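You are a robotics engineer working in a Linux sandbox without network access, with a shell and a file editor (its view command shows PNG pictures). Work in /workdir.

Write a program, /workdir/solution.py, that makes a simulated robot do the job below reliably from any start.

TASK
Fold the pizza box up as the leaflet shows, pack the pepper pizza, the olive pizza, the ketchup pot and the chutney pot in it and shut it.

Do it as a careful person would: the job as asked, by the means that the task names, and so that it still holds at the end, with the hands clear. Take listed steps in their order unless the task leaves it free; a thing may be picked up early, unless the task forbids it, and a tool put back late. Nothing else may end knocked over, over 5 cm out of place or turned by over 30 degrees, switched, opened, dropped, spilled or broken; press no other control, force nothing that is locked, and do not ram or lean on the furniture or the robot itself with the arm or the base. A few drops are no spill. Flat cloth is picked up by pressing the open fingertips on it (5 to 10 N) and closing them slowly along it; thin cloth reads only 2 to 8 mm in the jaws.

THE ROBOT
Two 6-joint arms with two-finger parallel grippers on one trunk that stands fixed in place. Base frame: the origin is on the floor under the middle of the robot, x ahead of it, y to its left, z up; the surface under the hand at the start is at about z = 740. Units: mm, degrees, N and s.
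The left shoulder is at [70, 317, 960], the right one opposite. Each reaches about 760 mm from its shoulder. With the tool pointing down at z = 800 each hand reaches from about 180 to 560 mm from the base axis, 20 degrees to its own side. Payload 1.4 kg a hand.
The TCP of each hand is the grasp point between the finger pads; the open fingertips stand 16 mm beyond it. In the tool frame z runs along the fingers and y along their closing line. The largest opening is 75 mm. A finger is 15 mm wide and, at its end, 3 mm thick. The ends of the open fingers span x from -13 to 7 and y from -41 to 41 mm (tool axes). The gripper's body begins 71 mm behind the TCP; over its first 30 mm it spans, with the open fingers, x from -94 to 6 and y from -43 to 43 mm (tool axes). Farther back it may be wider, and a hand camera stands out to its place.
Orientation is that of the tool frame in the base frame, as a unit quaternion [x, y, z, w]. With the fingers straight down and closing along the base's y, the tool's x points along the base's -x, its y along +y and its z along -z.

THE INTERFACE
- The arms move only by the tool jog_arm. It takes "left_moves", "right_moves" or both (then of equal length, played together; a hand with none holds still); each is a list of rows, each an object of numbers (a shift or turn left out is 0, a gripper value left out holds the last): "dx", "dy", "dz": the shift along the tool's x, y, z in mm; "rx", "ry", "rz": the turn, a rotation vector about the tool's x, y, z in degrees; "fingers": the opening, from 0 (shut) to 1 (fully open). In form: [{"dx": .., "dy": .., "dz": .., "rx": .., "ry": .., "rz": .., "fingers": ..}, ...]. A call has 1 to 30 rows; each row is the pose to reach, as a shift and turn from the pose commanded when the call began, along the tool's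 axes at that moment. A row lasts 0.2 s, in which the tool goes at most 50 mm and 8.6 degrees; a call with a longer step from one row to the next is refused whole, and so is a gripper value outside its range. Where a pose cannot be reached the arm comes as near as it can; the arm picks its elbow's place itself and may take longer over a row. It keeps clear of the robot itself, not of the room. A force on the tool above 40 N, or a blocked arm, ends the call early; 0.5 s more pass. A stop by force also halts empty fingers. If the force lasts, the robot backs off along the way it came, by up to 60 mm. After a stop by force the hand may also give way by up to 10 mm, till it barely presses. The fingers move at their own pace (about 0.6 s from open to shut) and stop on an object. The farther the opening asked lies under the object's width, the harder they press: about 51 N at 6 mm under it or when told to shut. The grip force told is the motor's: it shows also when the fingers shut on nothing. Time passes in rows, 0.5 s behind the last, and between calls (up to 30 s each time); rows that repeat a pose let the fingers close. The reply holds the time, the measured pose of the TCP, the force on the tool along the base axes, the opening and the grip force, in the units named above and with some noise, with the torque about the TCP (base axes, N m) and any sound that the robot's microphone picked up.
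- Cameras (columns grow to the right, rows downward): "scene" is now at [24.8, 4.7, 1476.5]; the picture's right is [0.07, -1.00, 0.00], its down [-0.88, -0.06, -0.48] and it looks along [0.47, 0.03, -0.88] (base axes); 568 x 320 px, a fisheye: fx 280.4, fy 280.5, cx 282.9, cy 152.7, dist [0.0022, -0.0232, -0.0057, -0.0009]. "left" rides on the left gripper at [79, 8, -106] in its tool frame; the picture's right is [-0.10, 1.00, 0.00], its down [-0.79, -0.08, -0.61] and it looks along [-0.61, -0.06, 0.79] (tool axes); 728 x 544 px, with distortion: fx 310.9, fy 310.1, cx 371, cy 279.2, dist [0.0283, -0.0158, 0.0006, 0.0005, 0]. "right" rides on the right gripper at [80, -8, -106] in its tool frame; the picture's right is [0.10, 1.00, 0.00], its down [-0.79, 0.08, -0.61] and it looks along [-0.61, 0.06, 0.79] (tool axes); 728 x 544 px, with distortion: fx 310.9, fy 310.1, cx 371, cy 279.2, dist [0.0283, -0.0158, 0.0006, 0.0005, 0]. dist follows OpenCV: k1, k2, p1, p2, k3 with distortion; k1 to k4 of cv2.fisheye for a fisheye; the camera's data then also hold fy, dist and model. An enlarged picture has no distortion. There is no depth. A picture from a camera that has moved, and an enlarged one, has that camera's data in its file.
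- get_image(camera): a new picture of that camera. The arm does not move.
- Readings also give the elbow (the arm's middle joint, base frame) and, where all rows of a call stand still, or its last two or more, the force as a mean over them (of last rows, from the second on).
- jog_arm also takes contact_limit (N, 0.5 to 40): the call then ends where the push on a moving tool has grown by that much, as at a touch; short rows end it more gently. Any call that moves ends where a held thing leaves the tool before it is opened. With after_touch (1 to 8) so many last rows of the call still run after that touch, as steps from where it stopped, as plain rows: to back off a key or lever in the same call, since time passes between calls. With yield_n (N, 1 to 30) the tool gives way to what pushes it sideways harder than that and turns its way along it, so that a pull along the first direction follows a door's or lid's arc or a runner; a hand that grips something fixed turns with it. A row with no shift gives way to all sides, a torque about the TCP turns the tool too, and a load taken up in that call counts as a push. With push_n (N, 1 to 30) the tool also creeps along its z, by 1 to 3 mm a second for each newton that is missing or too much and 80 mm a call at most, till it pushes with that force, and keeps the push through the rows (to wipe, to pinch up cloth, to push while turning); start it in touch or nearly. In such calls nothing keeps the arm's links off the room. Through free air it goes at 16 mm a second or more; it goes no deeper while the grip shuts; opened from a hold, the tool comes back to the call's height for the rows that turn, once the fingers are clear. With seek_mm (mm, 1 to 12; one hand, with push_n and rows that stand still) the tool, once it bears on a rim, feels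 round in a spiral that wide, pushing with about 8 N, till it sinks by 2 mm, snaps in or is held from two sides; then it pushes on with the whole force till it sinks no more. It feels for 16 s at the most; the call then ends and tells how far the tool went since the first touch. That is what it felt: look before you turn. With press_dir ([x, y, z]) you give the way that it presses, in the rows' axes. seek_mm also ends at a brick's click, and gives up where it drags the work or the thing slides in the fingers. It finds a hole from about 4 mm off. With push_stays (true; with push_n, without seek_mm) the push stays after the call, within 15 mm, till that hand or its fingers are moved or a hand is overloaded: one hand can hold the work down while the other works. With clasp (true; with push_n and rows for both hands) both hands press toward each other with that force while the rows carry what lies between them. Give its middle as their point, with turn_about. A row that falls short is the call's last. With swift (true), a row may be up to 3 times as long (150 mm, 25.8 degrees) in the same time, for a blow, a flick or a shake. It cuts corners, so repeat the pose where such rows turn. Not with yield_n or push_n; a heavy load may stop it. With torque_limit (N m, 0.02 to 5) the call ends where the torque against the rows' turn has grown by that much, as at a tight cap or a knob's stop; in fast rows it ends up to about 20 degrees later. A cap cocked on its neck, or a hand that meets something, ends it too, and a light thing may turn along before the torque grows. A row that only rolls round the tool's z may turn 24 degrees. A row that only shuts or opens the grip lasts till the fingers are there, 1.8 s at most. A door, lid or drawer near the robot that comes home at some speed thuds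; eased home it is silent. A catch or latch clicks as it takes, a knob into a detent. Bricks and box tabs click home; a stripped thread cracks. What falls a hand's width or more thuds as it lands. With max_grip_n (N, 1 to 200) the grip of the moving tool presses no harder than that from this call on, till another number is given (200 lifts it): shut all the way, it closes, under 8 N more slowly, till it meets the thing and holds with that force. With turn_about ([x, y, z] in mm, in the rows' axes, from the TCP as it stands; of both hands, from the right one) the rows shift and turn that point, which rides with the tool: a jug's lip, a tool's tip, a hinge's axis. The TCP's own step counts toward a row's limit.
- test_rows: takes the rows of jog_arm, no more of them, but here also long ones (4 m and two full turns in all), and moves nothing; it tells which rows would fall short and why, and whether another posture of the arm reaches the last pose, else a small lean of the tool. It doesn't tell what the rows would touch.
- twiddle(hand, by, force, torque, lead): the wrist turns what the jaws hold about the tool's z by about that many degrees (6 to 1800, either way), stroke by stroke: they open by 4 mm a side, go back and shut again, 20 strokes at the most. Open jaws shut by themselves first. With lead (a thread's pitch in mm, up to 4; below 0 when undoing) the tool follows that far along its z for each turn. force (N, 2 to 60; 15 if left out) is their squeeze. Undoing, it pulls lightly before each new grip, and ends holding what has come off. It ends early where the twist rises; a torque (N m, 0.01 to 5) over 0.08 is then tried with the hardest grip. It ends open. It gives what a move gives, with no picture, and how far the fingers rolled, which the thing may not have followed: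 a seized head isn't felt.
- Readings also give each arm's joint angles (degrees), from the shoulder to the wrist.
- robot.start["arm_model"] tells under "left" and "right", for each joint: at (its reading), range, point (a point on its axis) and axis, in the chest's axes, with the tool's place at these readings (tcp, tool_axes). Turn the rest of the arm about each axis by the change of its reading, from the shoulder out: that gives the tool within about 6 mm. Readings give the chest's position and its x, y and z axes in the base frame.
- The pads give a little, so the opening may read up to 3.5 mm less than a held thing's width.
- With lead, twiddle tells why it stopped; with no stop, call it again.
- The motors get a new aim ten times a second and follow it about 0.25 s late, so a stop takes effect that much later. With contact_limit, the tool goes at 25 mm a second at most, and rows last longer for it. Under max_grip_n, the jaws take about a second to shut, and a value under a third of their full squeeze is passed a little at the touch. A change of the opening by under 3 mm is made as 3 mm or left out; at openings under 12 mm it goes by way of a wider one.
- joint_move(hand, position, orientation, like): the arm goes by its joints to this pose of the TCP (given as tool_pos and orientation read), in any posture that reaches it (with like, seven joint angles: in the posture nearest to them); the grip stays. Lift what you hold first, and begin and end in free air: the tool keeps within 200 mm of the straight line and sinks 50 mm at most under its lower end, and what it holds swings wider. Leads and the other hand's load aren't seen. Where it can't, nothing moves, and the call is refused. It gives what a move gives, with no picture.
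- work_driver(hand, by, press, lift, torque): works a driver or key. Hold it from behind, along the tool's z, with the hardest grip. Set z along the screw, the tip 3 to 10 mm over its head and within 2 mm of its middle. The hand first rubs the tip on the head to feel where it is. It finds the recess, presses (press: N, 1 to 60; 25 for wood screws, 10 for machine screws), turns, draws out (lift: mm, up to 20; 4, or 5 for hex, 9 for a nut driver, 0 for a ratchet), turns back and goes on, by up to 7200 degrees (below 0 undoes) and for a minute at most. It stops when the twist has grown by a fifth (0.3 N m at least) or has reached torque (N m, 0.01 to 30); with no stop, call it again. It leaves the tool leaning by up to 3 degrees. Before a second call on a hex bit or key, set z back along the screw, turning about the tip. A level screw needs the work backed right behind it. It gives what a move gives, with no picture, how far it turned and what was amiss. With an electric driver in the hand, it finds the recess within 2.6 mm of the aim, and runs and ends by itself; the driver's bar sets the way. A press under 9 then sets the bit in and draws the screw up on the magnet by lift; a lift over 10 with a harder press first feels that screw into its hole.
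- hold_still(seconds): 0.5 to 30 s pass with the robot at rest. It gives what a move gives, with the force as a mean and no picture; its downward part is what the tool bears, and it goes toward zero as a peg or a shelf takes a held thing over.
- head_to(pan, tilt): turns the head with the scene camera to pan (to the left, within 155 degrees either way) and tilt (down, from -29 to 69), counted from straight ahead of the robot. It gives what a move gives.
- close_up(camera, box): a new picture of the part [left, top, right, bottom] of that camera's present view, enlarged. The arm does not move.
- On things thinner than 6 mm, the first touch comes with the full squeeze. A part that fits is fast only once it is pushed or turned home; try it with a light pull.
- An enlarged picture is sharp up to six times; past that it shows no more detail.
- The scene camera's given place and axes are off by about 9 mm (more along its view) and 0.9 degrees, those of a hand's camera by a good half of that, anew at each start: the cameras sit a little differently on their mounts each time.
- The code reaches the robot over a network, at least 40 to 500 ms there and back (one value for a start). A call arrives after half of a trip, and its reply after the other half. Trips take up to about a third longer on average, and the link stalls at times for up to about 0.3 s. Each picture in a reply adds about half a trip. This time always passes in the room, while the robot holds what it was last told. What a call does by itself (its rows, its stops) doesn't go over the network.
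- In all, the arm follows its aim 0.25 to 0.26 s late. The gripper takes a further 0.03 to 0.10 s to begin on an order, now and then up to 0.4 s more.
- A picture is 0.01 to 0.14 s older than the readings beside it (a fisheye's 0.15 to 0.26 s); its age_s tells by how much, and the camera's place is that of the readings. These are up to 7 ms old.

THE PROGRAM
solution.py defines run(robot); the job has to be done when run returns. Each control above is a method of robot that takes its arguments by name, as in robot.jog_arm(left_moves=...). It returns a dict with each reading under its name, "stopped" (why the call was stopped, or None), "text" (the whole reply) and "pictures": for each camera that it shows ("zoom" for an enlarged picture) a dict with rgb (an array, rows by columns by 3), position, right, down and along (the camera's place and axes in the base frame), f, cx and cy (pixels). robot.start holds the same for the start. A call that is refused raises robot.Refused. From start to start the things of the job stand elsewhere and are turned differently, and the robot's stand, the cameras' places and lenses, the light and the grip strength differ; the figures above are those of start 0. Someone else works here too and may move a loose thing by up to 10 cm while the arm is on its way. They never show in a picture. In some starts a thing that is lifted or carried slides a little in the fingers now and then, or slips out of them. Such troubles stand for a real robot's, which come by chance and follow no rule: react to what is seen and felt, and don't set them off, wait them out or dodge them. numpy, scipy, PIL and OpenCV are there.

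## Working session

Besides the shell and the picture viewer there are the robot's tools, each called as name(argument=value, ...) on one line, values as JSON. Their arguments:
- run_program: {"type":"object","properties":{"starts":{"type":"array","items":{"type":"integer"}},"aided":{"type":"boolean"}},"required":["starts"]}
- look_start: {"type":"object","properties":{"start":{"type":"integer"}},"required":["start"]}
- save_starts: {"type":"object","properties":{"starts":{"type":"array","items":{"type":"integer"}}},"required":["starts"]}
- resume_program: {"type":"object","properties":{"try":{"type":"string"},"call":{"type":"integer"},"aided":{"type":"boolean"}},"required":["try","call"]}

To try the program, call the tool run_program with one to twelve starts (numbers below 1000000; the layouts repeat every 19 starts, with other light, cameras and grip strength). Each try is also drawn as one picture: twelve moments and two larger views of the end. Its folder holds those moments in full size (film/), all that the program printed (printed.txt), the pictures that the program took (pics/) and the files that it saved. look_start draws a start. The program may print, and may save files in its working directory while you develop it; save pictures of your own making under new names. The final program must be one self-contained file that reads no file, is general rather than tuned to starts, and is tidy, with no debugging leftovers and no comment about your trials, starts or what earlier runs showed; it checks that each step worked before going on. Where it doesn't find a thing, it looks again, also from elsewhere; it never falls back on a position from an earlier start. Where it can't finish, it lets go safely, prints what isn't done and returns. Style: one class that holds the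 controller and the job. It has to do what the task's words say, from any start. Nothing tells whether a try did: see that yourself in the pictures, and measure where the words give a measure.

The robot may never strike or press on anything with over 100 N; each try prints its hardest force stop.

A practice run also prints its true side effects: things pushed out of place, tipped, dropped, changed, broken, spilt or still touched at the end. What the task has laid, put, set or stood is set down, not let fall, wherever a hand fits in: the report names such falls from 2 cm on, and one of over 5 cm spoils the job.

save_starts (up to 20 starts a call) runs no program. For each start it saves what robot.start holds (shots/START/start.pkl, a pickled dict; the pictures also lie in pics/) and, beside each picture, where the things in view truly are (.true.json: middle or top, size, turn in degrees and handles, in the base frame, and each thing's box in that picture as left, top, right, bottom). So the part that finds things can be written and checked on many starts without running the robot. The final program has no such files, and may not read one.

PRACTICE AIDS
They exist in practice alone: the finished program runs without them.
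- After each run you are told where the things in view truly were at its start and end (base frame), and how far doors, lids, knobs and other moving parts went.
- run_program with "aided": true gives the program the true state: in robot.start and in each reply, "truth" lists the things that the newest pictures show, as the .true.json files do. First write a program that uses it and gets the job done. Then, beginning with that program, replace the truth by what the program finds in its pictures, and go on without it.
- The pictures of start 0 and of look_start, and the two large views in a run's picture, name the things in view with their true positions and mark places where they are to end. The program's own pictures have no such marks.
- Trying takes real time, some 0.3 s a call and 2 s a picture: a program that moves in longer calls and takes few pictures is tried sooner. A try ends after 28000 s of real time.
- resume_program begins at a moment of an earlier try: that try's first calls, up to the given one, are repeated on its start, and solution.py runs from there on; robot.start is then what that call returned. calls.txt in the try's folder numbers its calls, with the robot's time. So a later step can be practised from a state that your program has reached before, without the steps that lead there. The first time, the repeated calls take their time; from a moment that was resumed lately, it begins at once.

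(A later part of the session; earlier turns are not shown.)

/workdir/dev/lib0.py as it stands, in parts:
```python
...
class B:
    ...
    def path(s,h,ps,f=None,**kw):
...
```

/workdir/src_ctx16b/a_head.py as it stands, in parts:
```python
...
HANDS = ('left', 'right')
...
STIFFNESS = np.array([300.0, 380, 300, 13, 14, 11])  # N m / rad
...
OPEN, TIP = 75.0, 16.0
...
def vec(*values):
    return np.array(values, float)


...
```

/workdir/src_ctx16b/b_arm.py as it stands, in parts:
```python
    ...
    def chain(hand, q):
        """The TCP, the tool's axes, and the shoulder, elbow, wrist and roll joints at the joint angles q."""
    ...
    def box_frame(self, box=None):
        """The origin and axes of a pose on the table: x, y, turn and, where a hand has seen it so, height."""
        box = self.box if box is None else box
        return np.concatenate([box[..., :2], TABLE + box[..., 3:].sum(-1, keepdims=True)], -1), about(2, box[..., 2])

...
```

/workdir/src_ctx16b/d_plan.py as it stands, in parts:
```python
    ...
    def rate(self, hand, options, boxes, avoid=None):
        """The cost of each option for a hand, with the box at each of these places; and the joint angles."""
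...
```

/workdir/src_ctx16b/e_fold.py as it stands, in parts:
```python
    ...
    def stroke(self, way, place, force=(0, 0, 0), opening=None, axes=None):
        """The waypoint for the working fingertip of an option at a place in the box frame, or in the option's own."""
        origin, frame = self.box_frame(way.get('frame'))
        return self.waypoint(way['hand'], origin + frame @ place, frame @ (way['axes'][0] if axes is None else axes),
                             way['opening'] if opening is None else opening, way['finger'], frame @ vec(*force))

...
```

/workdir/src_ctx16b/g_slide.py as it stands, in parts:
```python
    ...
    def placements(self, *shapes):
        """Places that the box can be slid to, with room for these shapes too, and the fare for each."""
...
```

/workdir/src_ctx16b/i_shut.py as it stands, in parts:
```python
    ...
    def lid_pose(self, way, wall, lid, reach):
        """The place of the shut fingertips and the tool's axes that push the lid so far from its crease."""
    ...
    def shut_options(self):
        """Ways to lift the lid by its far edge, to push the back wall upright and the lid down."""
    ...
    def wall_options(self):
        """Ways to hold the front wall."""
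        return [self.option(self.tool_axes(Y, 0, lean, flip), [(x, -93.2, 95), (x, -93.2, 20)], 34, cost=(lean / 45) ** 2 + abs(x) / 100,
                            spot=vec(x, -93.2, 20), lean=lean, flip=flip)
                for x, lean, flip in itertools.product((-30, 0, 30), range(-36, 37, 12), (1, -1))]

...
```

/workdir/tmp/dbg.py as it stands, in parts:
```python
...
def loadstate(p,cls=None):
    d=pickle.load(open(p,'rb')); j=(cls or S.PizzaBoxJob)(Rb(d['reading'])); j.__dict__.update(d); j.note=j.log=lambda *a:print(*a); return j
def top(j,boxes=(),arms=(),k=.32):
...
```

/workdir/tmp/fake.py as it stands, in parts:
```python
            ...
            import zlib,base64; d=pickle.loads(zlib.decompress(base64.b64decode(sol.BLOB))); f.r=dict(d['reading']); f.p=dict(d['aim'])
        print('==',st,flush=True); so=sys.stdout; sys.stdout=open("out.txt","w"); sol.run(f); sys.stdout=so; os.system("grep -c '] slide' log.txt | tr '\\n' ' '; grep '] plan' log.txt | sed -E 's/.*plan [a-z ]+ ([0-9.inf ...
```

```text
truly, at the end (base frame, mm): pizza box middle [402.0, -73.0, 741.0], turned 165.0 degrees
truly, parts that move: pizza box back wall turns from 90 (shut) to 0 (open) degrees: -0 at the start, -0.7 to 90.5 on the way, 87.7 at the end; pizza box right side turns from 90 (shut) to 0 (open) degrees: 0 at the start, 0 to 153.2 on the way, 90 at the end; pizza box right front ear turns from 90 (shut) to 0 (open) degrees: -0 at the start, -47.6 to 143.7 on the way, 89.6 at the end; pizza box left side turns from 90 (shut) to 0 (open) degrees: 0 at the start, 0 to 159 on the way, 89.6 at the end; pizza box right back ear turns from 90 (shut) to 0 (open) degrees: 0 at the start, -53.9 to 143.8 on the way, 89.5 at the end; pizza box front wall turns from 90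 (shut) to 0 (open) degrees: -0 at the start, -0 to 90.7 on the way, 89.5 at the end; pizza box left back ear turns from 90 (shut) to 0 (open) degrees: 0 at the start, -72.7 to 145.2 on the way, 89.7 at the end; pizza box wall top turns from 90 (shut) to 0 (open) degrees: -0 at the start, -0 to 98.4 on the way, 81.7 at the end
fold the right side: the arm was stopped: stopped in row 1 (right hand): the force on the tool passed its limit at 40 N (the readings are from after the stop); the commanded pose is now the measured one
The box is folded, packed and shut.

start 75: the program ran to its end; ended at 2209 s after 1292 calls; force stops 2, the hardest at 40 N; side effects: none; picture: runs/085_start75/film.png
truly, at the start (base frame, mm): pizza box middle [361.0, -158.0, 741.0], turned 115.0 degrees; pepper pizza middle [542.0, 107.0, 755.0], turned 107.0 degrees; pizza box inside top [360.0, -159.0, 743.0], turned 115.0 degrees; olive pizza middle [623.0, 135.0, 755.0], turned 111.0 degrees; ketchup pot middle [738.0, 135.0, 760.0], turned 109.0 degrees; chutney pot middle [713.0, 206.0, 760.0], turned 109.0 degrees; pizza box right back ear middle [198.0, -95.0, 741.0], turned to 0.0 degrees (shut 90.0, open 0.0); pizza box right side middle [307.0, -43.0, 741.0], turned to 0.0 degrees (shut 90.0, open 0.0); pizza box back wall middle [251.0, -210.0, 741.0], turned to -0.0 degrees (shut 90.0, open 0.0); pizza box right lid wing middle [93.0, -155.0, 741.0], turned to 0.0 degrees (shut 90.0, open 0.0); pizza box right front ear middle [419.0, 8.0, 741.0], turned to -0.0 degrees (shut 90.0, open 0.0); pizza box lid middle [145.0, -259.0, 741.0], turned to -0.0 degrees (shut 90.0, open 0.0); pizza box front wall middle [471.0, -107.0, 741.0], turned to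 -0.0 degrees (shut 90.0, open 0.0); pizza box left back ear middle [305.0, -324.0, 741.0], turned to 0.0 degrees (shut 90.0, open 0.0); pizza box left side middle [415.0, -273.0, 741.0], turned to 0.0 degrees (shut 90.0, open 0.0); pizza box wall top middle [497.0, -95.0, 741.0], turned to -0.0 degrees (shut 90.0, open 0.0)
truly, at the end (base frame, mm): pizza box middle [368.0, -97.0, 741.0], turned 164.0 degrees
truly, parts that move: pizza box right back ear turns from 90 (shut) to 0 (open) degrees: 0 at the start, -70.8 to 144.1 on the way, 89.5 at the end; pizza box right side turns from 90 (shut) to 0 (open) degrees: 0 at the start, 0 to 158.4 on the way, 90.3 at the end; pizza box back wall turns from 90 (shut) to 0 (open) degrees: -0 at the start, -1.4 to 90.6 on the way, 87.7 at the end; pizza box right lid wing turns from 90 (shut) to 0 (open) degrees: 0 at the start, 0 to 172 on the way, 95.7 at the end; pizza box right front ear turns from 90 (shut) to 0 (open) degrees: -0 at the start, -67.9 to 143.8 on the way, 89.6 at the end; pizza box lid turns from 90 (shut) to 0 (open) degrees: -0 at the start, -0.5 to 94.4 on the way, 94.4 at the end; pizza box front wall turns from 90 (shut) to 0 (open) degrees: -0 at the start, -0 to 91 on the way, 89.5 at the end; pizza box left back ear turns from 90 (shut) to 0 (open) degrees: 0 at the start, -72.9 to 144.1 on the way, 89.7 at the end
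turn in the right front ear: the arm was stopped: stopped in row 3 (right hand): the force on the tool passed its limit at 40 N (the readings are from after the stop); the commanded pose is now the measured one
lock the front wall: the arm was stopped: stopped in row 2 (right hand): the force on the tool passed its limit at 40 N (the readings are from after the stop); the commanded pose is now the measured one
The box is folded, packed and shut.

start 48: the program ran to its end; ended at 2380 s after 1117 calls; force stops 0; side effects: none; picture: runs/085_start48/film.png
truly, at the start (base frame, mm): pizza box middle [283.0, -199.0, 741.0], turned 177.0 degrees; pepper pizza middle [404.0, 98.0, 755.0], turned 107.0 degrees; pizza box inside top [283.0, -201.0, 743.0], turned 177.0 degrees; olive pizza middle [485.0, 126.0, 755.0], turned 111.0 degrees; ketchup pot middle [599.0, 125.0, 760.0], turned 109.0 degrees; chutney pot middle [575.0, 197.0, 760.0], turned 109.0 degrees; pizza box front wall middle [290.0, -78.0, 741.0], turned to -0.0 degrees (shut 90.0, open 0.0); pizza box wall top middle [292.0, -50.0, 741.0], turned to -0.0 degrees (shut 90.0, open 0.0); pizza box left side middle [409.0, -207.0, 741.0], turned to 0.0 degrees (shut 90.0, open 0.0); pizza box inner wall middle [293.0, -22.0, 741.0], turned to 0.0 degrees (shut 90.0, open 0.0); pizza box left front ear middle [416.0, -85.0, 741.0], turned to -0.0 degrees (shut 90.0, open 0.0); pizza box right side middle [156.0, -192.0, 741.0], turned to -0.0 degrees (shut 90.0, open 0.0); pizza box right front ear middle [164.0, -70.0, 741.0], turned to -0.0 degrees (shut 90.0, open 0.0); pizza box back wall middle [276.0, -321.0, 741.0], turned to -0.0 degrees (shut 90.0, open 0.0); pizza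 box left back ear middle [402.0, -328.0, 741.0], turned to 0.0 degrees (shut 90.0, open 0.0); serving tray middle [502.0, 132.0, 747.0], turned 109.0 degrees
truly, at the end (base frame, mm): pizza box middle [370.0, -109.0, 741.0], turned 168.0 degrees; blue t-shirt middle [413.0, 549.0, 772.0], its own corners (two of the hem, then the upper outer ends) [[334.0, 545.0, 741.0], [406.0, 553.0, 741.0], [462.0, 451.0, 741.0], [358.0, 626.0, 741.0]], the middle of its top edge [497.0, 527.0, 745.0], 20% lying open; pizza box right back ear middle [278.0, -185.0, 767.0], turned to 89.4 degrees (shut 90.0, open 0.0)
truly, parts that move: pizza box front wall turns from 90 (shut) to 0 (open) degrees: -0 at the start, -0 to 91.3 on the way, 89.5 at the end; pizza box wall top turns from 90 (shut) to 0 (open) degrees: -0 at the start, -0 to 98.4 on the way, 81.5 at the end; pizza box left side turns from 90 (shut) to 0 (open) degrees: 0 at the start, 0 to 154.2 on the way, 89.6 at the end; pizza box inner wall turns from 90 (shut) to 0 (open) degrees: 0 at the start, 0 to 108.1 on the way, 97.6 at the end; pizza box left front ear turns from 90 (shut) to 0 (open) degrees: -0 at the start, -57.1 to 130.9 on the way, 89.6 at the end; pizza box right side turns from 90 (shut) to 0 (open) degrees: -0 at the start, -0 to 147.9 on the way, 89.6 at the end; pizza box right front ear turns from 90 (shut) to 0 (open) degrees: -0 at the start, -33.3 to 144.4 on the way, 89.6 at the end; pizza box back wall turns from 90 (shut) to 0 (open) degrees: -0 at the start, -1.2 to 90.5 on the way, 87.7 at the end
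The box is folded, packed and shut.

start 50: the program ran to its end; ended at 2210 s after 1179 calls; force stops 7, the hardest at 53 N; side effects: none; picture: runs/085_start50/film.png
truly, at the start (base frame, mm): pizza box middle [360.0, -79.0, 741.0], turned 134.0 degrees; pepper pizza middle [713.0, -39.0, 755.0], turned -149.0 degrees; pizza box inside top [359.0, -80.0, 743.0], turned 134.0 degrees; olive pizza middle [666.0, 33.0, 755.0], turned -145.0 degrees; ketchup pot middle [638.0, 144.0, 760.0], turned -147.0 degrees; chutney pot middle [575.0, 102.0, 760.0], turned -147.0 degrees; pizza box right front ear middle [359.0, 97.0, 741.0], turned to -0.0 degrees (shut 90.0, open 0.0); pizza box left back ear middle [362.0, -254.0, 741.0], turned to 0.0 degrees (shut 90.0, open 0.0); pizza box back wall middle [273.0, -164.0, 741.0], turned to -0.0 degrees (shut 90.0, open 0.0); pizza box left side middle [449.0, -169.0, 741.0], turned to 0.0 degrees (shut 90.0, open 0.0); pizza box left lid wing middle [269.0, -331.0, 741.0], turned to 0.0 degrees (shut 90.0, open 0.0); pizza box lid middle [190.0, -246.0, 741.0], turned to 0.0 degrees (shut 90.0, open 0.0); pizza box inner wall middle [487.0, 46.0, 741.0], turned to 0.0 degrees (shut 90.0, open 0.0); pizza box right side middle [272.0, 12.0, 741.0], turned to 0.0 degrees (shut 90.0, open 0.0); pizza box wall top middle [467.0, 26.0, 741.0], turned to -0.0 degrees (shut 90.0, open 0.0); pizza box front wall middle [447.0, 6.0, 741.0], turned to -0.0 degrees (shut 90.0, open 0.0)
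truly, at the end (base frame, mm): pizza box middle [402.0, 86.0, 741.0], turned 177.0 degrees; pepper pizza middle [422.0, 35.0, 754.0], turned 177.0 degrees; pizza box inside top [402.0, 84.0, 743.0], turned 177.0 degrees; olive pizza middle [419.0, 104.0, 754.0], turned 177.0 degrees; ketchup pot middle [344.0, 38.0, 759.0], turned 158.0 degrees; chutney pot middle [341.0, 110.0, 759.0], turned 155.0 degrees; box leaflet middle [498.0, -403.0, 873.0], turned -141.0 degrees
truly, parts that move: pizza box right front ear turns from 90 (shut) to 0 (open) degrees: -0 at the start, -26.2 to 143.9 on the way, 89.6 at the end; pizza box left back ear turns from 90 (shut) to 0 (open) degrees: 0 at the start, -74 to 144.8 on the way, 85.3 at the end; pizza box back wall turns from 90 (shut) to 0 (open) degrees: -0 at the start, -0.9 to 4.5 on the way, 0 at the end; pizza box left side turns from 90 (shut) to 0 (open) degrees: 0 at the start, 0 to 159.4 on the way, 88.9 at the end; pizza box left lid wing turns from 90 (shut) to 0 (open) degrees: 0 at the start, 0 to 172 on the way, 97.4 at the end; pizza box lid turns from 90 (shut) to 0 (open) degrees: 0 at the start, -0.1 to 5.3 on the way, -0 at the end; pizza box inner wall turns from 90 (shut) to 0 (open) degrees: 0 at the start, 0 to 109.1 on the way, 98.1 at the end; pizza box right side turns from 90 (shut) to 0 (open) degrees: 0 at the start, 0 to 148 on the way, 89.4 at the end
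raise the back wall: the arm was stopped: stopped in row 4 (right hand): the force on the tool passed its limit at 53 N (the readings are from after the stop); the commanded pose is now the measured one
raise the back wall: the arm was stopped: stopped in row 4 (right hand): the force on the tool passed its limit at 48 N (the readings are from after the stop); the commanded pose is now the measured one
raise the back wall: the arm was stopped: stopped in row 4 (right hand): the force on the tool passed its limit at 45 N (the readings are from after the stop); the commanded pose is now the measured one
raise the back wall: the arm was stopped: stopped in row 10 (right hand): the force on the tool passed its limit at 42 N (the readings are from after the stop); the commanded pose is now the measured one
raise the back wall: the arm was stopped: stopped in row 4 (right hand): the force on the tool passed its limit at 43 N (the readings are from after the stop); the commanded pose is now the measured one
raise the back wall: the arm was stopped: stopped in row 6 (right hand): the force on the tool passed its limit at 44 N (the readings are from after the stop); the commanded pose is now the measured one
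raise the back wall: the arm was stopped: stopped in row 4 (right hand): the force on the tool passed its limit at 43 N (the readings are from after the stop); the commanded pose is now the measured one
Not done: raise the back wall; shut the lid; press the lid home

start 53: the program ran to its end; ended at 2537 s after 1167 calls; force stops 4, the hardest at 57 N; side effects: none; picture: runs/085_start53/film.png
truly, at the start (base frame, mm): pizza box middle [307.0, -143.0, 741.0], turned 116.0 degrees; pepper pizza middle [650.0, 54.0, 755.0], turned -169.0 degrees; pizza box inside top [306.0, -144.0, 743.0], turned 116.0 degrees; olive pizza middle [630.0, 137.0, 755.0], turned -165.0 degrees; ketchup pot middle [642.0, 251.0, 760.0], turned -167.0 degrees; chutney pot middle [568.0, 234.0, 760.0], turned -167.0 degrees; pizza box right side middle [252.0, -30.0, 741.0], turned to 0.0 degrees (shut 90.0, open 0.0); pizza box front wall middle [417.0, -90.0, 741.0], turned to -0.0 degrees (shut 90.0, open 0.0); pizza box right front ear middle [362.0, 24.0, 741.0], turned to -0.0 degrees (shut 90.0, open 0.0); pizza box wall top middle [442.0, -78.0, 741.0], turned to -0.0 degrees (shut 90.0, open 0.0); pizza box inner wall middle [467.0, -65.0, 741.0], turned to 0.0 degrees (shut 90.0, open 0.0); pizza box back wall middle [198.0, -197.0, 741.0], turned to -0.0 degrees (shut 90.0, open 0.0); pizza box left side middle [363.0, -257.0, 741.0], turned to 0.0 degrees (shut 90.0, open 0.0); pizza box left front ear middle [473.0, -203.0, 741.0], turned to -0.0 degrees (shut 90.0, open 0.0); pizza box left back ear middle [254.0, -310.0, 741.0], turned to 0.0 degrees (shut 90.0, open 0.0); pizza box lid middle [93.0, -248.0, 741.0], turned to 0.0 degrees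 (shut 90.0, open 0.0)
truly, at the end (base frame, mm): pizza box middle [399.0, 52.0, 741.0], turned 170.0 degrees; box leaflet middle [463.0, -412.0, 873.0], turned -137.0 degrees
truly, parts that move: pizza box right side turns from 90 (shut) to 0 (open) degrees: 0 at the start, 0 to 148.4 on the way, 89.6 at the end; pizza box front wall turns from 90 (shut) to 0 (open) degrees: -0 at the start, -0 to 90.8 on the way, 89.5 at the end; pizza box right front ear turns from 90 (shut) to 0 (open) degrees: -0 at the start, -27.9 to 143.2 on the way, 89.6 at the end; pizza box wall top turns from 90 (shut) to 0 (open) degrees: -0 at the start, -0 to 98.2 on the way, 82 at the end; pizza box inner wall turns from 90 (shut) to 0 (open) degrees: 0 at the start, -0.2 to 106.9 on the way, 97.1 at the end; pizza box back wall turns from 90 (shut) to 0 (open) degrees: -0 at the start, -0.4 to 90.5 on the way, 87.8 at the end; pizza box left side turns from 90 (shut) to 0 (open) degrees: 0 at the start, 0 to 158.7 on the way, 90.1 at the end; pizza box left front ear turns from 90 (shut) to 0 (open) degrees: -0 at the start, -71.6 to 137.9 on the way, 89.6 at the end
raise the back wall: the arm was stopped: stopped in row 4 (right hand): the force on the tool passed its limit at 46 N (the readings are from after the stop); the commanded pose is now the measured one
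raise the back wall: the arm was stopped: stopped in row 4 (right hand): the force on the tool passed its limit at 48 N (the readings are from after the stop); the commanded pose is now the measured one
raise the back wall: the arm was stopped: stopped in row 4 (right hand): the force on the tool passed its limit at 57 N (the readings are from after the stop); the commanded pose is now the measured one
raise the back wall: the arm was stopped: stopped in row 4 (right hand): the force on the tool passed its limit at 46 N (the readings are from after the stop); the commanded pose is now the measured one
The box is folded, packed and shut.

start 55: the program ran to its end; ended at 1910 s after 1062 calls; force stops 0; side effects: none; picture: runs/085_start55/film.png
truly, at the start (base frame, mm): pizza box middle [436.0, -300.0, 741.0], turned 150.0 degrees; pepper pizza middle [511.0, 205.0, 755.0], turned 0.0 degrees; pizza box inside top [435.0, -301.0, 743.0], turned 150.0 degrees; olive pizza middle [514.0, 119.0, 755.0], turned 4.0 degrees; ketchup pot middle [479.0, 10.0, 760.0], turned 2.0 degrees; chutney pot middle [555.0, 13.0, 760.0], turned 2.0 degrees; pizza box right side middle [326.0, -236.0, 741.0], turned to 0.0 degrees (shut 90.0, open 0.0); pizza box right front ear middle [388.0, -130.0, 741.0], turned to -0.0 degrees (shut 90.0, open 0.0); pizza box right back ear middle [266.0, -341.0, 741.0], turned to 0.0 degrees (shut 90.0, open 0.0); pizza box front wall middle [497.0, -194.0, 741.0], turned to -0.0 degrees (shut 90.0, open 0.0); pizza box back wall middle [375.0, -405.0, 741.0], turned to -0.0 degrees (shut 90.0, open 0.0); pizza box wall top middle [511.0, -170.0, 741.0], turned to -0.0 degrees (shut 90.0, open 0.0); blue t-shirt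 middle [513.0, 449.0, 772.0], its own corners (two of the hem, then the upper outer ends) [[434.0, 445.0, 741.0], [506.0, 453.0, 741.0], [562.0, 351.0, 741.0], [458.0, 526.0, 741.0]], the middle of its top edge [597.0, 427.0, 745.0], 20% lying open; pizza box inner wall middle [525.0, -146.0, 741.0], turned to 0.0 degrees (shut 90.0, open 0.0); pizza box right lid wing middle [214.0, -450.0, 741.0], turned to 0.0 degrees (shut 90.0, open 0.0); pizza box left side middle [546.0, -363.0, 741.0], turned to 0.0 degrees (shut 90.0, open 0.0)
truly, at the end (base frame, mm): pizza box middle [391.0, -142.0, 741.0], turned 164.0 degrees; olive pizza middle [423.0, -121.0, 754.0], turned -16.0 degrees; chutney pot middle [347.0, -98.0, 759.0], turned -117.0 degrees; pizza box right back ear middle [294.0, -211.0, 767.0], turned to 89.4 degrees (shut 90.0, open 0.0); pizza box back wall middle [364.0, -236.0, 767.0], turned to 87.6 degrees (shut 90.0, open 0.0)
truly, parts that move: pizza box right side turns from 90 (shut) to 0 (open) degrees: 0 at the start, 0 to 160.4 on the way, 89.7 at the end; pizza box right front ear turns from 90 (shut) to 0 (open) degrees: -0 at the start, -77 to 142.9 on the way, 89.6 at the end; pizza box right back ear turns from 90 (shut) to 0 (open) degrees: 0 at the start, -76.9 to 143.4 on the way, 89.4 at the end; pizza box front wall turns from 90 (shut) to 0 (open) degrees: -0 at the start, -0 to 92.2 on the way, 89.5 at the end; pizza box back wall turns from 90 (shut) to 0 (open) degrees: -0 at the start, -1.3 to 90.5 on the way, 87.6 at the end; pizza box wall top turns from 90 (shut) to 0 (open) degrees: -0 at the start, -0 to 98.4 on the way, 80.6 at the end; pizza box inner wall turns from 90 (shut) to 0 (open) degrees: 0 at the start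, -0.1 to 110 on the way, 98.5 at the end; pizza box right lid wing turns from 90 (shut) to 0 (open) degrees: 0 at the start, 0 to 171.9 on the way, 94.1 at the end
shut the lid: the box is not as it was
The box is folded, packed and shut.
```

```bash
cd /workdir
for s in 50 53 66 65; do echo == $s; n=$(grep -m1 '] plan raise' runs/085_start$s/log.txt | sed -E 's/^\[([0-9]+).*/\1/'); tmp/g 085_start$s $n $((n+75)) '\] (plan|STOPPED|KEY|UNSET|table|corner|wall held|arc 3)' 200 | head -9; done
```

```text
== 50
921 plan raise the back wall 2.0 r{'x': 0, 'lean': -36, 'flip': 1, 'back': 34} l{'spot': [0.0, -93.2, 20.0], 'lean': 0, 'flip': -1} box [384.5 50 176.7]
930 wall held l [-0.1 -93.1 19.8] F [2.9 -2 2.7] w 8.6 g 52.1 box[388 46 177]
939 STOPPED  4 (right hand): the force on the tool passed its limit [([-1.3, 1.1, 0.4], ([-2.9, 341.5, 4.6]))]
952 plan raise the back wall 3.3 r{'x': 0, 'lean': -36, 'flip': 1, 'back': 34} l{'spot': [0.0, -93.2, 20.0], 'lean': -12, 'flip': -1} box [384.7 53 177.9]
964 wall held l [0.2 -93.8 18.9] F [3.7 -1.8 -1.3] w 8.6 g 51.5 box[389 52 177]
975 STOPPED  4 (right hand): the force on the tool passed its limit [([-1.8, -1.3, 4.1], ([-0.6, 339.8, 3.9]))]
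988 plan raise the back wall 2.99 r{'x': 0, 'lean': -36, 'flip': 1, 'back': 34} l{'spot': [0.0, -93.2, 20.0], 'lean': 12, 'flip': -1} box [386.4 65.4 178.1]
== 53
937 plan raise the back wall 1.95 r{'x': 0, 'lean': -36, 'flip': 1, 'back': 34} l{'spot': [0.0, -93.2, 20.0], 'lean': 0, 'flip': -1} box [416.1 62.1 173.4]
945 wall held l [-0.4 -93.5 19.1] F [9 -0.3 2.2] w 8.6 g 55.9 box[408 63 173]
955 STOPPED  4 (right hand): the force on the tool passed its limit [([-7.9, -3.4, 6.9], ([-0.4, 340.5, 1.4]))]
968 plan raise the back wall 2.01 r{'x': 0, 'lean': -36, 'flip': 1, 'back': 34} l{'spot': [0.0, -93.2, 20.0], 'lean': -12, 'flip': -1} box [419 71.2 174.2]
979 wall held l [-2.4 -93.6 18.5] F [8.1 -2.2 2.6] w 8.6 g 55.8 box[411 73 173]
991 STOPPED  4 (right hand): the force on the tool passed its limit [([-1.6, -0.3, 3.2], ([-1.6, 340.1, 3.4]))]
1004 plan raise the back wall 3.0 r{'x': 0, 'lean': -36, 'flip': 1, 'back': 34} l{'spot': [0.0, -93.2, 20.0], 'lean': -24, 'flip': -1} box [420.7 78.5 174.6]
== 66
968 plan raise the back wall 1.04 r{'x': -30, 'lean': -24, 'flip': 1, 'back': 34} l{'spot': [0.0, -93.2, 20.0], 'lean': 0, 'flip': -1} box [380.1 113.9 173 ]
979 wall held l [-0.2 -93.2 17 ] F [7.3 -0.6 2 ] w 8.6 g 59.1 box[375 111 172]
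989 STOPPED  4 (right hand): the force on the tool passed its limit [([-1.9, 0.0, 3.7], ([-29 , 338.7, 2.7]))]
1002 plan raise the back wall 0.83 r{'x': 0, 'lean': -12, 'flip': 1, 'back': 34} l{'spot': [0.0, -93.2, 20.0], 'lean': 12, 'flip': -1} box [381.6 120.8 173.7]
1009 wall held l [-0.4 -93.8 18.2] F [1.8 0.3 4.7] w 8.5 g 58.5 box[377 120 173]
1020 table r [2.2 340.5 -0.2] F [3.9 20.9 31.5] w 0.0 g 40.5 F=63 box[377 120 173]
1021 STOPPED  5 (right hand): the force on the tool passed its limit [([-2.8, -5.1, 8.2], ([0.8, 340.7, 1.8]))]
1034 plan raise the back wall 1.48 r{'x': -30, 'lean': -36, 'flip': 1, 'back': 34} l{'spot': [0.0, -93.2, 20.0], 'lean': -12, 'flip': -1} box [383.7 133.7 174.5]
== 65
1228 plan raise the back wall 0.63 r{'x': 0, 'lean': 0, 'flip': 1, 'back': 34} l{'spot': [0.0, -93.2, 20.0], 'lean': 0, 'flip': -1} box [473.5 139.8 158.3]
1235 wall held l [-2.1 -93.1 18.9] F [11.3 3.3 2.6] w 8.5 g 57.8 box[476 125 156]
1245 table r [2.2 342 -2.7] F [1.4 18.7 26.6] w 0.0 g 42.1 F=59 box[476 126 156]
1246 STOPPED  5 (right hand): the force on the tool passed its limit [([-0.7, -0.8, 3.3], ([1.7, 338.9, -0.3]))]
1259 plan raise the back wall 0.94 r{'x': -30, 'lean': -24, 'flip': 1, 'back': 44} l{'spot': [0.0, -93.2, 20.0], 'lean': -12, 'flip': -1} box [482 154.9 158.8]
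1272 wall held l [0.4 -92.7 20.1] F [2.3 0.4 0.2] w 8.5 g 58.2 BW=0 box[484 139 157]
1285 table r [-30.3 338 -1.3] F [4.8 11.5 14.5] w 0.0 g 43.3 L=0 F=56 box[484 140 157]
1286 corner r [-32.8 329.2 -0.1] F [3.7 11.9 5.2] w 0.0 g 43.1 F=62 box[482 141 158]
1287 arc 3 r [-36.3 326.7 14.5] F [-1.4 6.6 -6.5] w 0.0 g 43.0 L=3 F=59 box[484 142 158]
```

```bash
cd /workdir && sed -n 1,196p src/b_arm.py
```

```text
    # ---------------------------------------------------------------- kinematics

    @staticmethod
    def chain(hand, q):
        """The TCP, the tool's axes, and the shoulder, elbow, wrist and roll joints at the joint angles q."""
        s = MIRROR[hand]
        frame = about(2, s * q[..., 0])
        joints = [vec(60, -300 * s, 960) + 20 * frame[..., 0]]
        pitches = np.cumsum(q[..., 1:4], -1) - [0, ELBOW_BEND, 0]
        for i, length in enumerate((UPPER_ARM, FOREARM, WRIST)):
            link = frame @ about(1, pitches[..., i])
            joints.append(joints[-1] + length * link[..., 2])
        axes = link @ about(0, s * (q[..., 4] - 90)) @ about(2, s * q[..., 5])
        return joints[-1] + axes @ WRIST_TO_TCP, axes, joints

    @staticmethod
    def solve(hand, position, axes):
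        """The joint angles for a pose of the TCP; out of reach, the arm is stretched toward it."""
        s = MIRROR[hand]
        w = position - axes @ WRIST_TO_TCP - vec(60, -300 * s, 960)
        swing = np.degrees(np.arctan2(w[..., 1], w[..., 0]))
        m = about(2, -swing) @ axes
        pitch = np.degrees(np.arctan2(m[..., 0, 2], m[..., 2, 2])) % 360
        yaw = np.degrees(np.arcsin(np.clip(-m[..., 1, 2], -1, 1)))
        n = about(0, -yaw) @ about(1, -pitch) @ m
        roll = np.degrees(np.arctan2(n[..., 1, 0], n[..., 0, 0]))
        c, sn = cos_sin(pitch)
        r, z = np.hypot(w[..., 0], w[..., 1]) - 20 - WRIST * sn, w[..., 2] - WRIST * c
        bend = np.arccos(np.clip((r * r + z * z - UPPER_ARM ** 2 - FOREARM ** 2) / (2 * UPPER_ARM * FOREARM), -1, 1))
        shoulder = np.degrees(np.arctan2(r, z) - np.arctan2(FOREARM * np.sin(bend), UPPER_ARM + FOREARM * np.cos(bend)))
        elbow = np.degrees(bend) + ELBOW_BEND
        return np.stack([s * swing, shoulder, elbow, pitch - shoulder - elbow, 90 + s * yaw, s * roll], -1)

    def joint_margin(self, hand, q):
        q = q - self.offsets[hand]
        return np.minimum(q - JOINT_MIN, JOINT_MAX - q).min(-1)

    def read_pose(self, hand):
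        return vec(*self.reading[hand + '_tool_pos']), Rotation.from_quat(self.reading[hand + '_orientation']).as_matrix()

    def joints(self, hand):
        """The true joint angles, by the readings and the calibration."""
        return self.solve(hand, *self.read_pose(hand)) + self.offsets[hand]

    def aimed_joints(self, hand):
        return self.solve(hand, *self.aim[hand]) + self.offsets[hand] - self.trim[hand]

    def pose(self, hand):
        return self.chain(hand, self.joints(hand))[:2]

    def force(self, hand):
        return vec(*self.reading[hand + '_contact_force'])

    def spring(self, hand, q, point, force):
        """How far the soft joints must be aimed past q for a point of the tool to push with this force."""
        position, axes, _ = self.chain(hand, q + np.vstack([np.zeros(6), 0.01 * np.eye(6)]))
        moved = position + axes @ point
        torque = (moved[1:] - moved[0]) @ force / np.radians(0.01) / 1000
        return np.clip(np.degrees(torque / STIFFNESS), -9.5, 9.5)

    # ---------------------------------------------------------------- motion

    def call(self, control, **arguments):
        reply = getattr(self.robot, control)(**arguments)
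        if 'left_tool_pos' in reply:
            self.reading = reply
        self.heard += str(reply.get('heard', ''))
        return reply

    def play(self, paths, **options):
        """Plays rows of true joint angles and opening (7 numbers each), for one hand or for both together.
        Gives why it ended early, or None, and the number of rows that are done."""
        count = max(len(path) for path in paths.values())
        for first in range(0, count, 30):
            moves, ends = {}, {}
            for hand, path in paths.items():
                rows = np.asarray(path)[np.minimum(np.arange(first, min(first + 30, count)), len(path) - 1)]
                position, axes, _ = self.chain(hand, rows[:, :6] - self.offsets[hand] + self.trim[hand])
                origin, frame = self.aim[hand]
                values = np.c_[(position - origin) @ frame, turn_vector(frame.T @ axes), np.clip(rows[:, 6] / OPEN, 0, 1)]
                moves[hand + '_moves'] = [dict(zip(('dx', 'dy', 'dz', 'rx', 'ry', 'rz', 'fingers'), row))
                                          for row in values.tolist()]
                ends[hand] = (position[-1], axes[-1]), rows[-1, 6]
                self.adrift[hand] |= np.diff(np.r_[self.opening[hand], rows[:, 6]]).max() > 0.5
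            reply = self.call('jog_arm', **moves, **options)
            short = [f'{key}: {reply[key]}' for key in reply if 'hand out of reach' in key]
            stopped = reply['stopped'] or ''.join(short)
            for hand, (aim, opening) in ends.items():
                self.aim[hand] = self.read_pose(hand) if stopped else aim
                self.opening[hand] = opening
                self.adrift[hand] |= bool(short)
            if stopped:
                row = re.search(r'row (\d+)', stopped)
                return stopped, first + (int(row[1]) if row else 0)
        return None, count

    def anchor(self, hand):
        """Makes sure of the commanded pose, from which the rows count: letting go of a thing shifts it."""
        if not self.adrift[hand]:
            return
        position, axes = self.read_pose(hand)
        try:
            self.call('joint_move', hand=hand, position=position.tolist(), like=self.reading[hand + '_joint angles'],
                      orientation=Rotation.from_matrix(axes).as_quat().tolist())
            self.adrift[hand], self.aim[hand] = False, (position, axes)
        except self.robot.Refused:
            pass

    def rows_through(self, hand, waypoints, step=45.0, spin=8.0):
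        """Rows from the present aim through the waypoints, straight in the joints between them."""
        rows = [np.r_[self.aimed_joints(hand), self.opening[hand]]]
        for waypoint in waypoints:
            for count in itertools.count(1):
                part = np.linspace(rows[-1], waypoint, count + 1)
                position, axes, _ = self.chain(hand, part[:, :6])
                turns = np.linalg.norm(turn_vector(axes[:-1].transpose(0, 2, 1) @ axes[1:]), axis=1)
                if np.linalg.norm(np.diff(position, axis=0), axis=1).max() <= step and turns.max() <= spin:
                    break
            rows += list(part[1:])
        return rows[1:]

    def waypoint(self, hand, place, axes, opening=None, finger=0, force=(0, 0, 0)):
        """Joint angles and opening that put a fingertip (-1, 1, or 0 for between them) at a place, pushing."""
        opening = self.opening[hand] if opening is None else opening
        point = vec(0, finger * opening / 2, TIP)
        q = self.solve(hand, place - axes @ point, axes)
        return np.r_[q + self.spring(hand, q, point, vec(*force)), opening]

    def fingertip(self, hand, finger=0):
        position, axes = self.pose(hand)
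        return position + axes @ vec(0, finger * self.reading[hand + '_grip_width'] / 2, TIP)

    def move(self, waypoints, step=12.0, rest=0, holding=False, **options):
        """Moves each hand through its waypoints; a stop by force is trouble. Tells whether a hold has lasted."""
        paths = {hand: self.rows_through(hand, points, step) for hand, points in waypoints.items()}
        paths = {hand: path + path[-1:] * rest for hand, path in paths.items()}
        for _ in range(5):
            stopped, done = self.play(paths, **options)
            if not stopped or holding and 'left the tool' in stopped:
                return not stopped
            if 'left the tool' not in stopped and 'out of reach' not in stopped:
                break
            paths = {hand: self.rows_through(hand, path[done:] or path[-1:]) for hand, path in paths.items()}
        raise Trouble(f'the arm was stopped: {stopped}')

    def bear_down(self, hand, row, finger, force):
        """Trims the aim till the fingertip presses down with this force."""
        for _ in range(3):
            lacking = force - self.force(hand)[2]
            if abs(lacking) < 3.5:
                break
            self.trim[hand] = self.trim[hand] + self.spring(hand, row[:6], vec(0, finger * row[6] / 2, TIP), -np.clip(lacking, -10, 10) * Z)
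            self.move({hand: [row]})

    def settle(self, hand, goal, step=20.0):
        """Goes to a waypoint in free air and trims the aim till the joints have got there."""
        self.anchor(hand)
        self.move({hand: [goal]}, step)
        for _ in range(6):
            lacking = goal[:6] - self.joints(hand)
            self.trace(hand, lacking, self.chain(hand, goal[:6])[0] - self.pose(hand)[0])
            if np.linalg.norm(self.chain(hand, goal[:6])[0] - self.pose(hand)[0]) < 1.5 and abs(lacking).max() < 1.2:
                break
            self.trim[hand] = np.clip(self.trim[hand] + 0.8 * lacking, -3, 3)
            self.move({hand: [goal]})

    # ---------------------------------------------------------------- keeping clear

    @staticmethod
    def hand_balls(opening):
        fingers = FINGER_BALLS + [0, opening / 2, 0, 0]
        return np.vstack([fingers, fingers * [1, -1, 1, 1], HAND_BALLS])

    def arm_balls(self, hand, q, opening):
        """Middles and radii of balls that fill the hand and the arm."""
        position, axes, (shoulder, elbow, wrist, roll) = self.chain(hand, q)
        balls = self.hand_balls(opening)
        across = unit(np.cross(wrist - elbow, elbow - shoulder))
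        knee = elbow + 58 * np.cross(across, wrist - elbow) / FOREARM + 14 * (wrist - elbow) / FOREARM
        links = [roll + 66 * np.cross(across, roll - wrist) / WRIST, (wrist + roll) / 2, wrist, 0.75 * wrist + 0.25 * knee,
                 (wrist + knee) / 2, 0.25 * wrist + 0.75 * knee, knee, elbow, (2 * elbow + shoulder) / 3, (elbow + 2 * shoulder) / 3]
        middles = position[..., None, :] + balls[:, :3] @ np.swapaxes(axes, -1, -2)
        return np.concatenate([middles, np.stack(links, -2)], -2), np.r_[balls[:, 3], LINK_RADII]

    def room_distance(self, points):
        """Distance from the platform, the leaflet and whatever else stands on the table."""
        distance = box_distance(points, *PLATFORM)
        for origin, yaw, low, high, lean in self.obstacles.values():
            local = (points - origin) @ about(2, yaw)
            d = box_distance(local, low, high)
            if lean:
                c, s = cos_sin(lean)
                d = np.maximum(d, local[..., 2] * s - (local[..., 1] - low[1]) * c)
            distance = np.minimum(distance, d)
        return distance
```

```bash
cd /workdir && awk '{n=substr($1,2)+0; if(n>=930&&n<=941) print}' runs/085_start50/log.txt | cut -c1-330; sed -n 931,941p runs/085_start50/calls.txt | cut -c1-260; for d in runs/08[0125]_*; do p=$(grep '] plan raise' $d/log.txt | head -1 | sed -E "s/.*wall [0-9.]+ (.)\{'x': (-?[0-9]+), 'lean': (-?[0-9]+), 'flip': (-?[0-9]), 'back': ([0-9]+).*box \[(.*)\].*/\1 x\2 l\3 f\4 b\5 [\6]/"); [ -n "$p" ] && echo "${d#runs/} $p $(grep -m1 '] table' $d/log.txt | sed -E 's/.*tip//; s/lag.*g [0-9.]+//; s/box.*//; s/ +/ /g')"; done
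```

```text
[930 1793s] wall held l tip [ -0.1 -93.1  19.8] F [ 2.9 -2.   2.7] lag [-0.  -0.1 -0.2] w 8.6 g 52.1  box[388.  46. 177.]
[932 1798s] fit 139 right 11.0 [ 0.8 -2.1 -1.1 -0.9] {} {} 73
[939 1807s] STOPPED stopped in row 4 (right hand): the force on the tool passed its limit  [([-1.3, 1.1, 0.4], array([ -2.9, 341.5,   4.6]))]
[939 1807s] KEY jog_arm stops so far 1, the hardest at 53 N
[939 1807s] KEY jog_arm stopped in row 4 (right hand) the force on the tool passed its limit at 53 N (the readings are from after the stop); the commanded pose is now the measured one
[939 1807s] TROUBLE Trouble('the arm was stopped: stopped in row 4 (right hand): the force on the tool passed its limit at 53 N (the readings are from after the stop); the commanded pose is now the measured one')
[940 1808s] KEY jog_arm stops so far 1, the hardest at 53 N
[941 1809s] KEY joint_move stops so far 1, the hardest at 53 N
931 1797.6 s jog_arm
932 1797.8 s get_image
933 1799.8 s jog_arm
934 1800.8 s jog_arm
935 1801.8 s jog_arm
936 1802.7 s jog_arm
937 1804.3 s jog_arm
938 1805.4 s jog_arm
939 1806.9 s jog_arm
940 1808.4 s jog_arm
941 1809.3 s joint_move
080_start20 r x0 l24 f1 b44 [408.1 -24.5 157. ]  [ -0.2 337.6 2.9] F [-2. 6.1 9.9] F=66 
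080_start31 r x0 l-24 f1 b34 [394.9  65.1 180.3]  [ 3.6 340.3 0.8] F [ 7. 13.7 24. ] F=61 
082_start40 r x0 l-24 f1 b44 [ 388.3 -156.1  177.8]  [ -0.8 341.4 4.3] F [ 0.9 12.2 10.7] 
082_start41 r x0 l-12 f1 b34 [411.4 125.  171. ]  [ 0.9 339.3 -1.9] F [ 3.3 7. 12. ] F=67 
082_start42 r x-30 l-24 f1 b34 [343.1 -19.8 175.9]  [-28.5 339.8 0.1] F [ 4.4 6.3 17.2] F=70 
082_start44 r x0 l0 f1 b44 [376.7 -97.6 165.7]  [ -0.9 340.9 3. ] F [ 0.4 6.4 10.9] 
082_start45 r x0 l-24 f1 b44 [384.  -92.3 182.8]  [ -0.8 340.8 1.5] F [0.3 9.6 6.9] 
082_start48 r x0 l-12 f1 b44 [ 444.3 -140.6  170.5]  [ 2.5 343.6 2.1] F [ 3.2 20.3 18.9] F=62 
082_start50 r x30 l-24 f1 b34 [385.8  54.3 181.3]  [ -2.3 339.9 1.3] F [14.9 14.3 26.9] F=66 
082_start52 r x0 l0 f1 b44 [359.6 -51.7 170.2]  [ -0.8 339.9 0.5] F [-0.4 8. 6.8] 
082_start53 r x0 l-12 f1 b34 [420.   61.2 171. ]  [ 0.3 341.1 -1. ] F [ 1.1 12.4 18. ] F=62 
082_start55 r x0 l-24 f1 b34 [334.2 -51.7 200.3]  [ -0.2 341.7 2.5] F [-0.9 9.4 7.9] 
085_start48 r x0 l-12 f1 b44 [ 446.6 -134.4  161.9]  [ -1. 342.1 3. ] F [ 1. 13.4 14.2] 
085_start50 r x0 l-36 f1 b34 [384.5  50.  176.7]  [ 27.5 340.8 0.8] F [ 9.2 15.9 27.7] F=61 
085_start53 r x0 l-36 f1 b34 [416.1  62.1 173.4]  [ 0.3 341.4 -0.2] F [ 4.9 13.9 23.6] F=66 
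085_start55 r x-30 l-12 f1 b44 [ 376.2 -163.9  162.9]  [-29.2 342.7 2.3] F [ 3.6 16. 18. ] 
085_start58 r x0 l-12 f1 b44 [422.8 -51.2 175.6]  [ -0.5 342. 1.9] F [-2. 10.3 7.3] 
085_start65 r x0 l0 f1 b34 [473.5 139.8 158.3]  [ 2.2 342. -2.7] F [ 1.4 18.7 26.6] F=59 
085_start66 r x-30 l-24 f1 b34 [380.1 113.9 173. ]  [ 2.2 340.5 -0.2] F [ 3.9 20.9 31.5] F=63 
085_start70 r x0 l12 f1 b44 [370.4 -61.1 160.4]  [ 1.2 340.2 2.9] F [-1. 8. 12.3] 
085_start73 r x-30 l-12 f1 b34 [395.6 -63.6 162.9]  [-29.4 340.6 0.6] F [ 1.9 15.2 20.1] F=69 
085_start75 r x-30 l0 f1 b44 [370.2 -87.8 163.3]  [-30.2 339.9 1.7] F [0.1 3.3 7.1] 
```

```bash
cd /workdir && ls runs/085_start68/state* | tail -9 | head -3; ls runs/085_start50/state*pack* | tail -1; cat > tmp/q1.py <<'E'
import sys,time,glob; sys.path.insert(0,'/workdir/tmp')
from dbg import *
def first(run,pat): return sorted(glob.glob(f'runs/{run}/state_*{pat}*'),key=lambda p:int(p.split('state_')[1].split('_')[0]))[0]
j=loadstate(first('085_start50','raise'))
for b,l in((34,-36),(34,0),(44,-24)):
    p,ax=j.lid_pose(dict(x=0,lean=l,flip=1,back=b),0,0,184); q=j.stroke(dict(hand='right',opening=0,finger=0),p,axes=ax)[:6]
    P,A,_=j.chain('right',q+np.vstack([np.zeros(6),.01*np.eye(6)])); T=P+A@vec(0,0,TIP); J=((T[1:]-T[0])/np.radians(.01)@j.box_frame()[1]).T/1000
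    K=np.linalg.inv(J/STIFFNESS@J.T)/1000; print(b,l,q,'F for 4mm down',K@[0,0,4],'for 8mm in',K@[0,8,0])
j=loadstate(first('085_start68','raise')); print(j.box,j.things['tray'],j.home)
shapes=[{**j.angles,'lid':a} for a in (15,30,50,75)]
B,F=j.placements(*shapes); W,H=j.shut_options(),j.wall_options(); B0,F0=j.placements()
print(len(B),len(B0),[np.isfinite(j.rate(h,W,B)[0].min(1)).sum() for h in HANDS],[np.isfinite(j.rate(h,W,B0)[0].min(1)).sum() for h in HANDS],[np.isfinite(j.rate(h,H,B)[0].min(1)).sum() for h in HANDS])
print(B.min(0),B.max(0),B0.min(0),B0.max(0))
cv2.imwrite('tmp/t.png',top(j,k=.45))
E
python tmp/q1.py;  tmp/g 085_start68 800 1009 '\] (plan|place|slide|tray |packing)' 150 | grep -v seen | head -20
```

```text
runs/085_start68/state_854_fold_the_right_wing.pkl
runs/085_start68/state_912_pack_the_pepper_pizza.pkl
runs/085_start68/state_932_pack_the_olive_pizza.pkl
runs/085_start50/state_890_pack_the_chutney_pot.pkl
34 -36 [-16.82  29.82 151.18 -35.03  54.03   7.92] F for 4mm down [11.95 11.91 20.03] for 8mm in [15.57 18.17 23.81]
34 0 [-12.92  43.9  107.94  35.41  56.69 -13.04] F for 4mm down [-0.68  3.87  7.26] for 8mm in [-0.39  7.7   7.74]
44 -24 [-20.85  35.87 134.75  -5.98  42.96  -2.26] F for 4mm down [ 4.13  7.99 10.2 ] for 8mm in [ 8.07 17.38 15.99]
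[408.34 -32.31 153.  ] [633.  203.  121.8] [633.  205.  120.9]
14 51 [np.int64(0), np.int64(0)] [np.int64(0), np.int64(0)] [np.int64(14), np.int64(11)]
[308.34 -32.31 138.  ] [468.34  67.69 175.5 ] [288.34 -72.31 130.5 ] [468.34  87.69 183.  ]
830 plan fold the right wing 1.28 r{'lean': 13, 'flip': -1} box [484.9 -11.5 137.7]
854 packing pack the pepper pizza inf 6.76 [404.4 -31.6 152.6] [545 235 145.9] box [484.3 -11.6 137.6]
854 slide pack the pepper pizza 0.0 8 l{'spot': [101.6, -55.0, 30.9], 'side': 'right'} box [484.3 -11.6 137.6]
870 tray pack the pepper pizza 0.0 l{'spot': [45.0, 148.0, 6.0]} box [408.1 -32.7 153.1]
884 plan pack the pepper pizza 1.67 l{'spot': [-1.8, 0.0, 10.9], 'lean': -30} box [408.2 -32.7 153 ]
912 plan pack the olive pizza 0.31 l{'spot': [0.8, -0.0, 10.8], 'lean': -10} box [408.3 -32.7 153 ]
932 plan pack the ketchup pot 0.03 l{'spot': [-2.0, 0.0, 17.0], 'lean': 0} box [408.4 -32.5 153 ]
949 plan pack the chutney pot 0.18 l{'spot': [0.1, 0.0, 16.8], 'lean': -10} box [408.2 -32.6 153 ]
974 tray put the tray back 0.0 l{'spot': [45.0, 148.0, 6.0]} box [408.3 -32.3 153 ]
988 place raise the back wall inf inf [408.3 -32.3 153 ] box [408.3 -32.3 153 ]
991 place raise the back wall inf inf [408.3 -32.3 153 ] box [408.3 -32.3 153 ]
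994 place raise the back wall inf inf [408.3 -32.3 153 ] box [408.3 -32.3 153 ]
997 place raise the back wall inf inf [408.3 -32.3 153 ] box [408.3 -32.3 153 ]
1000 place raise the back wall inf inf [408.3 -32.3 153 ] box [408.3 -32.3 153 ]
1003 place raise the back wall inf inf [408.3 -32.3 153 ] box [408.3 -32.3 153 ]
1006 place raise the back wall inf inf [408.4 -32.3 153 ] box [408.4 -32.3 153 ]
```

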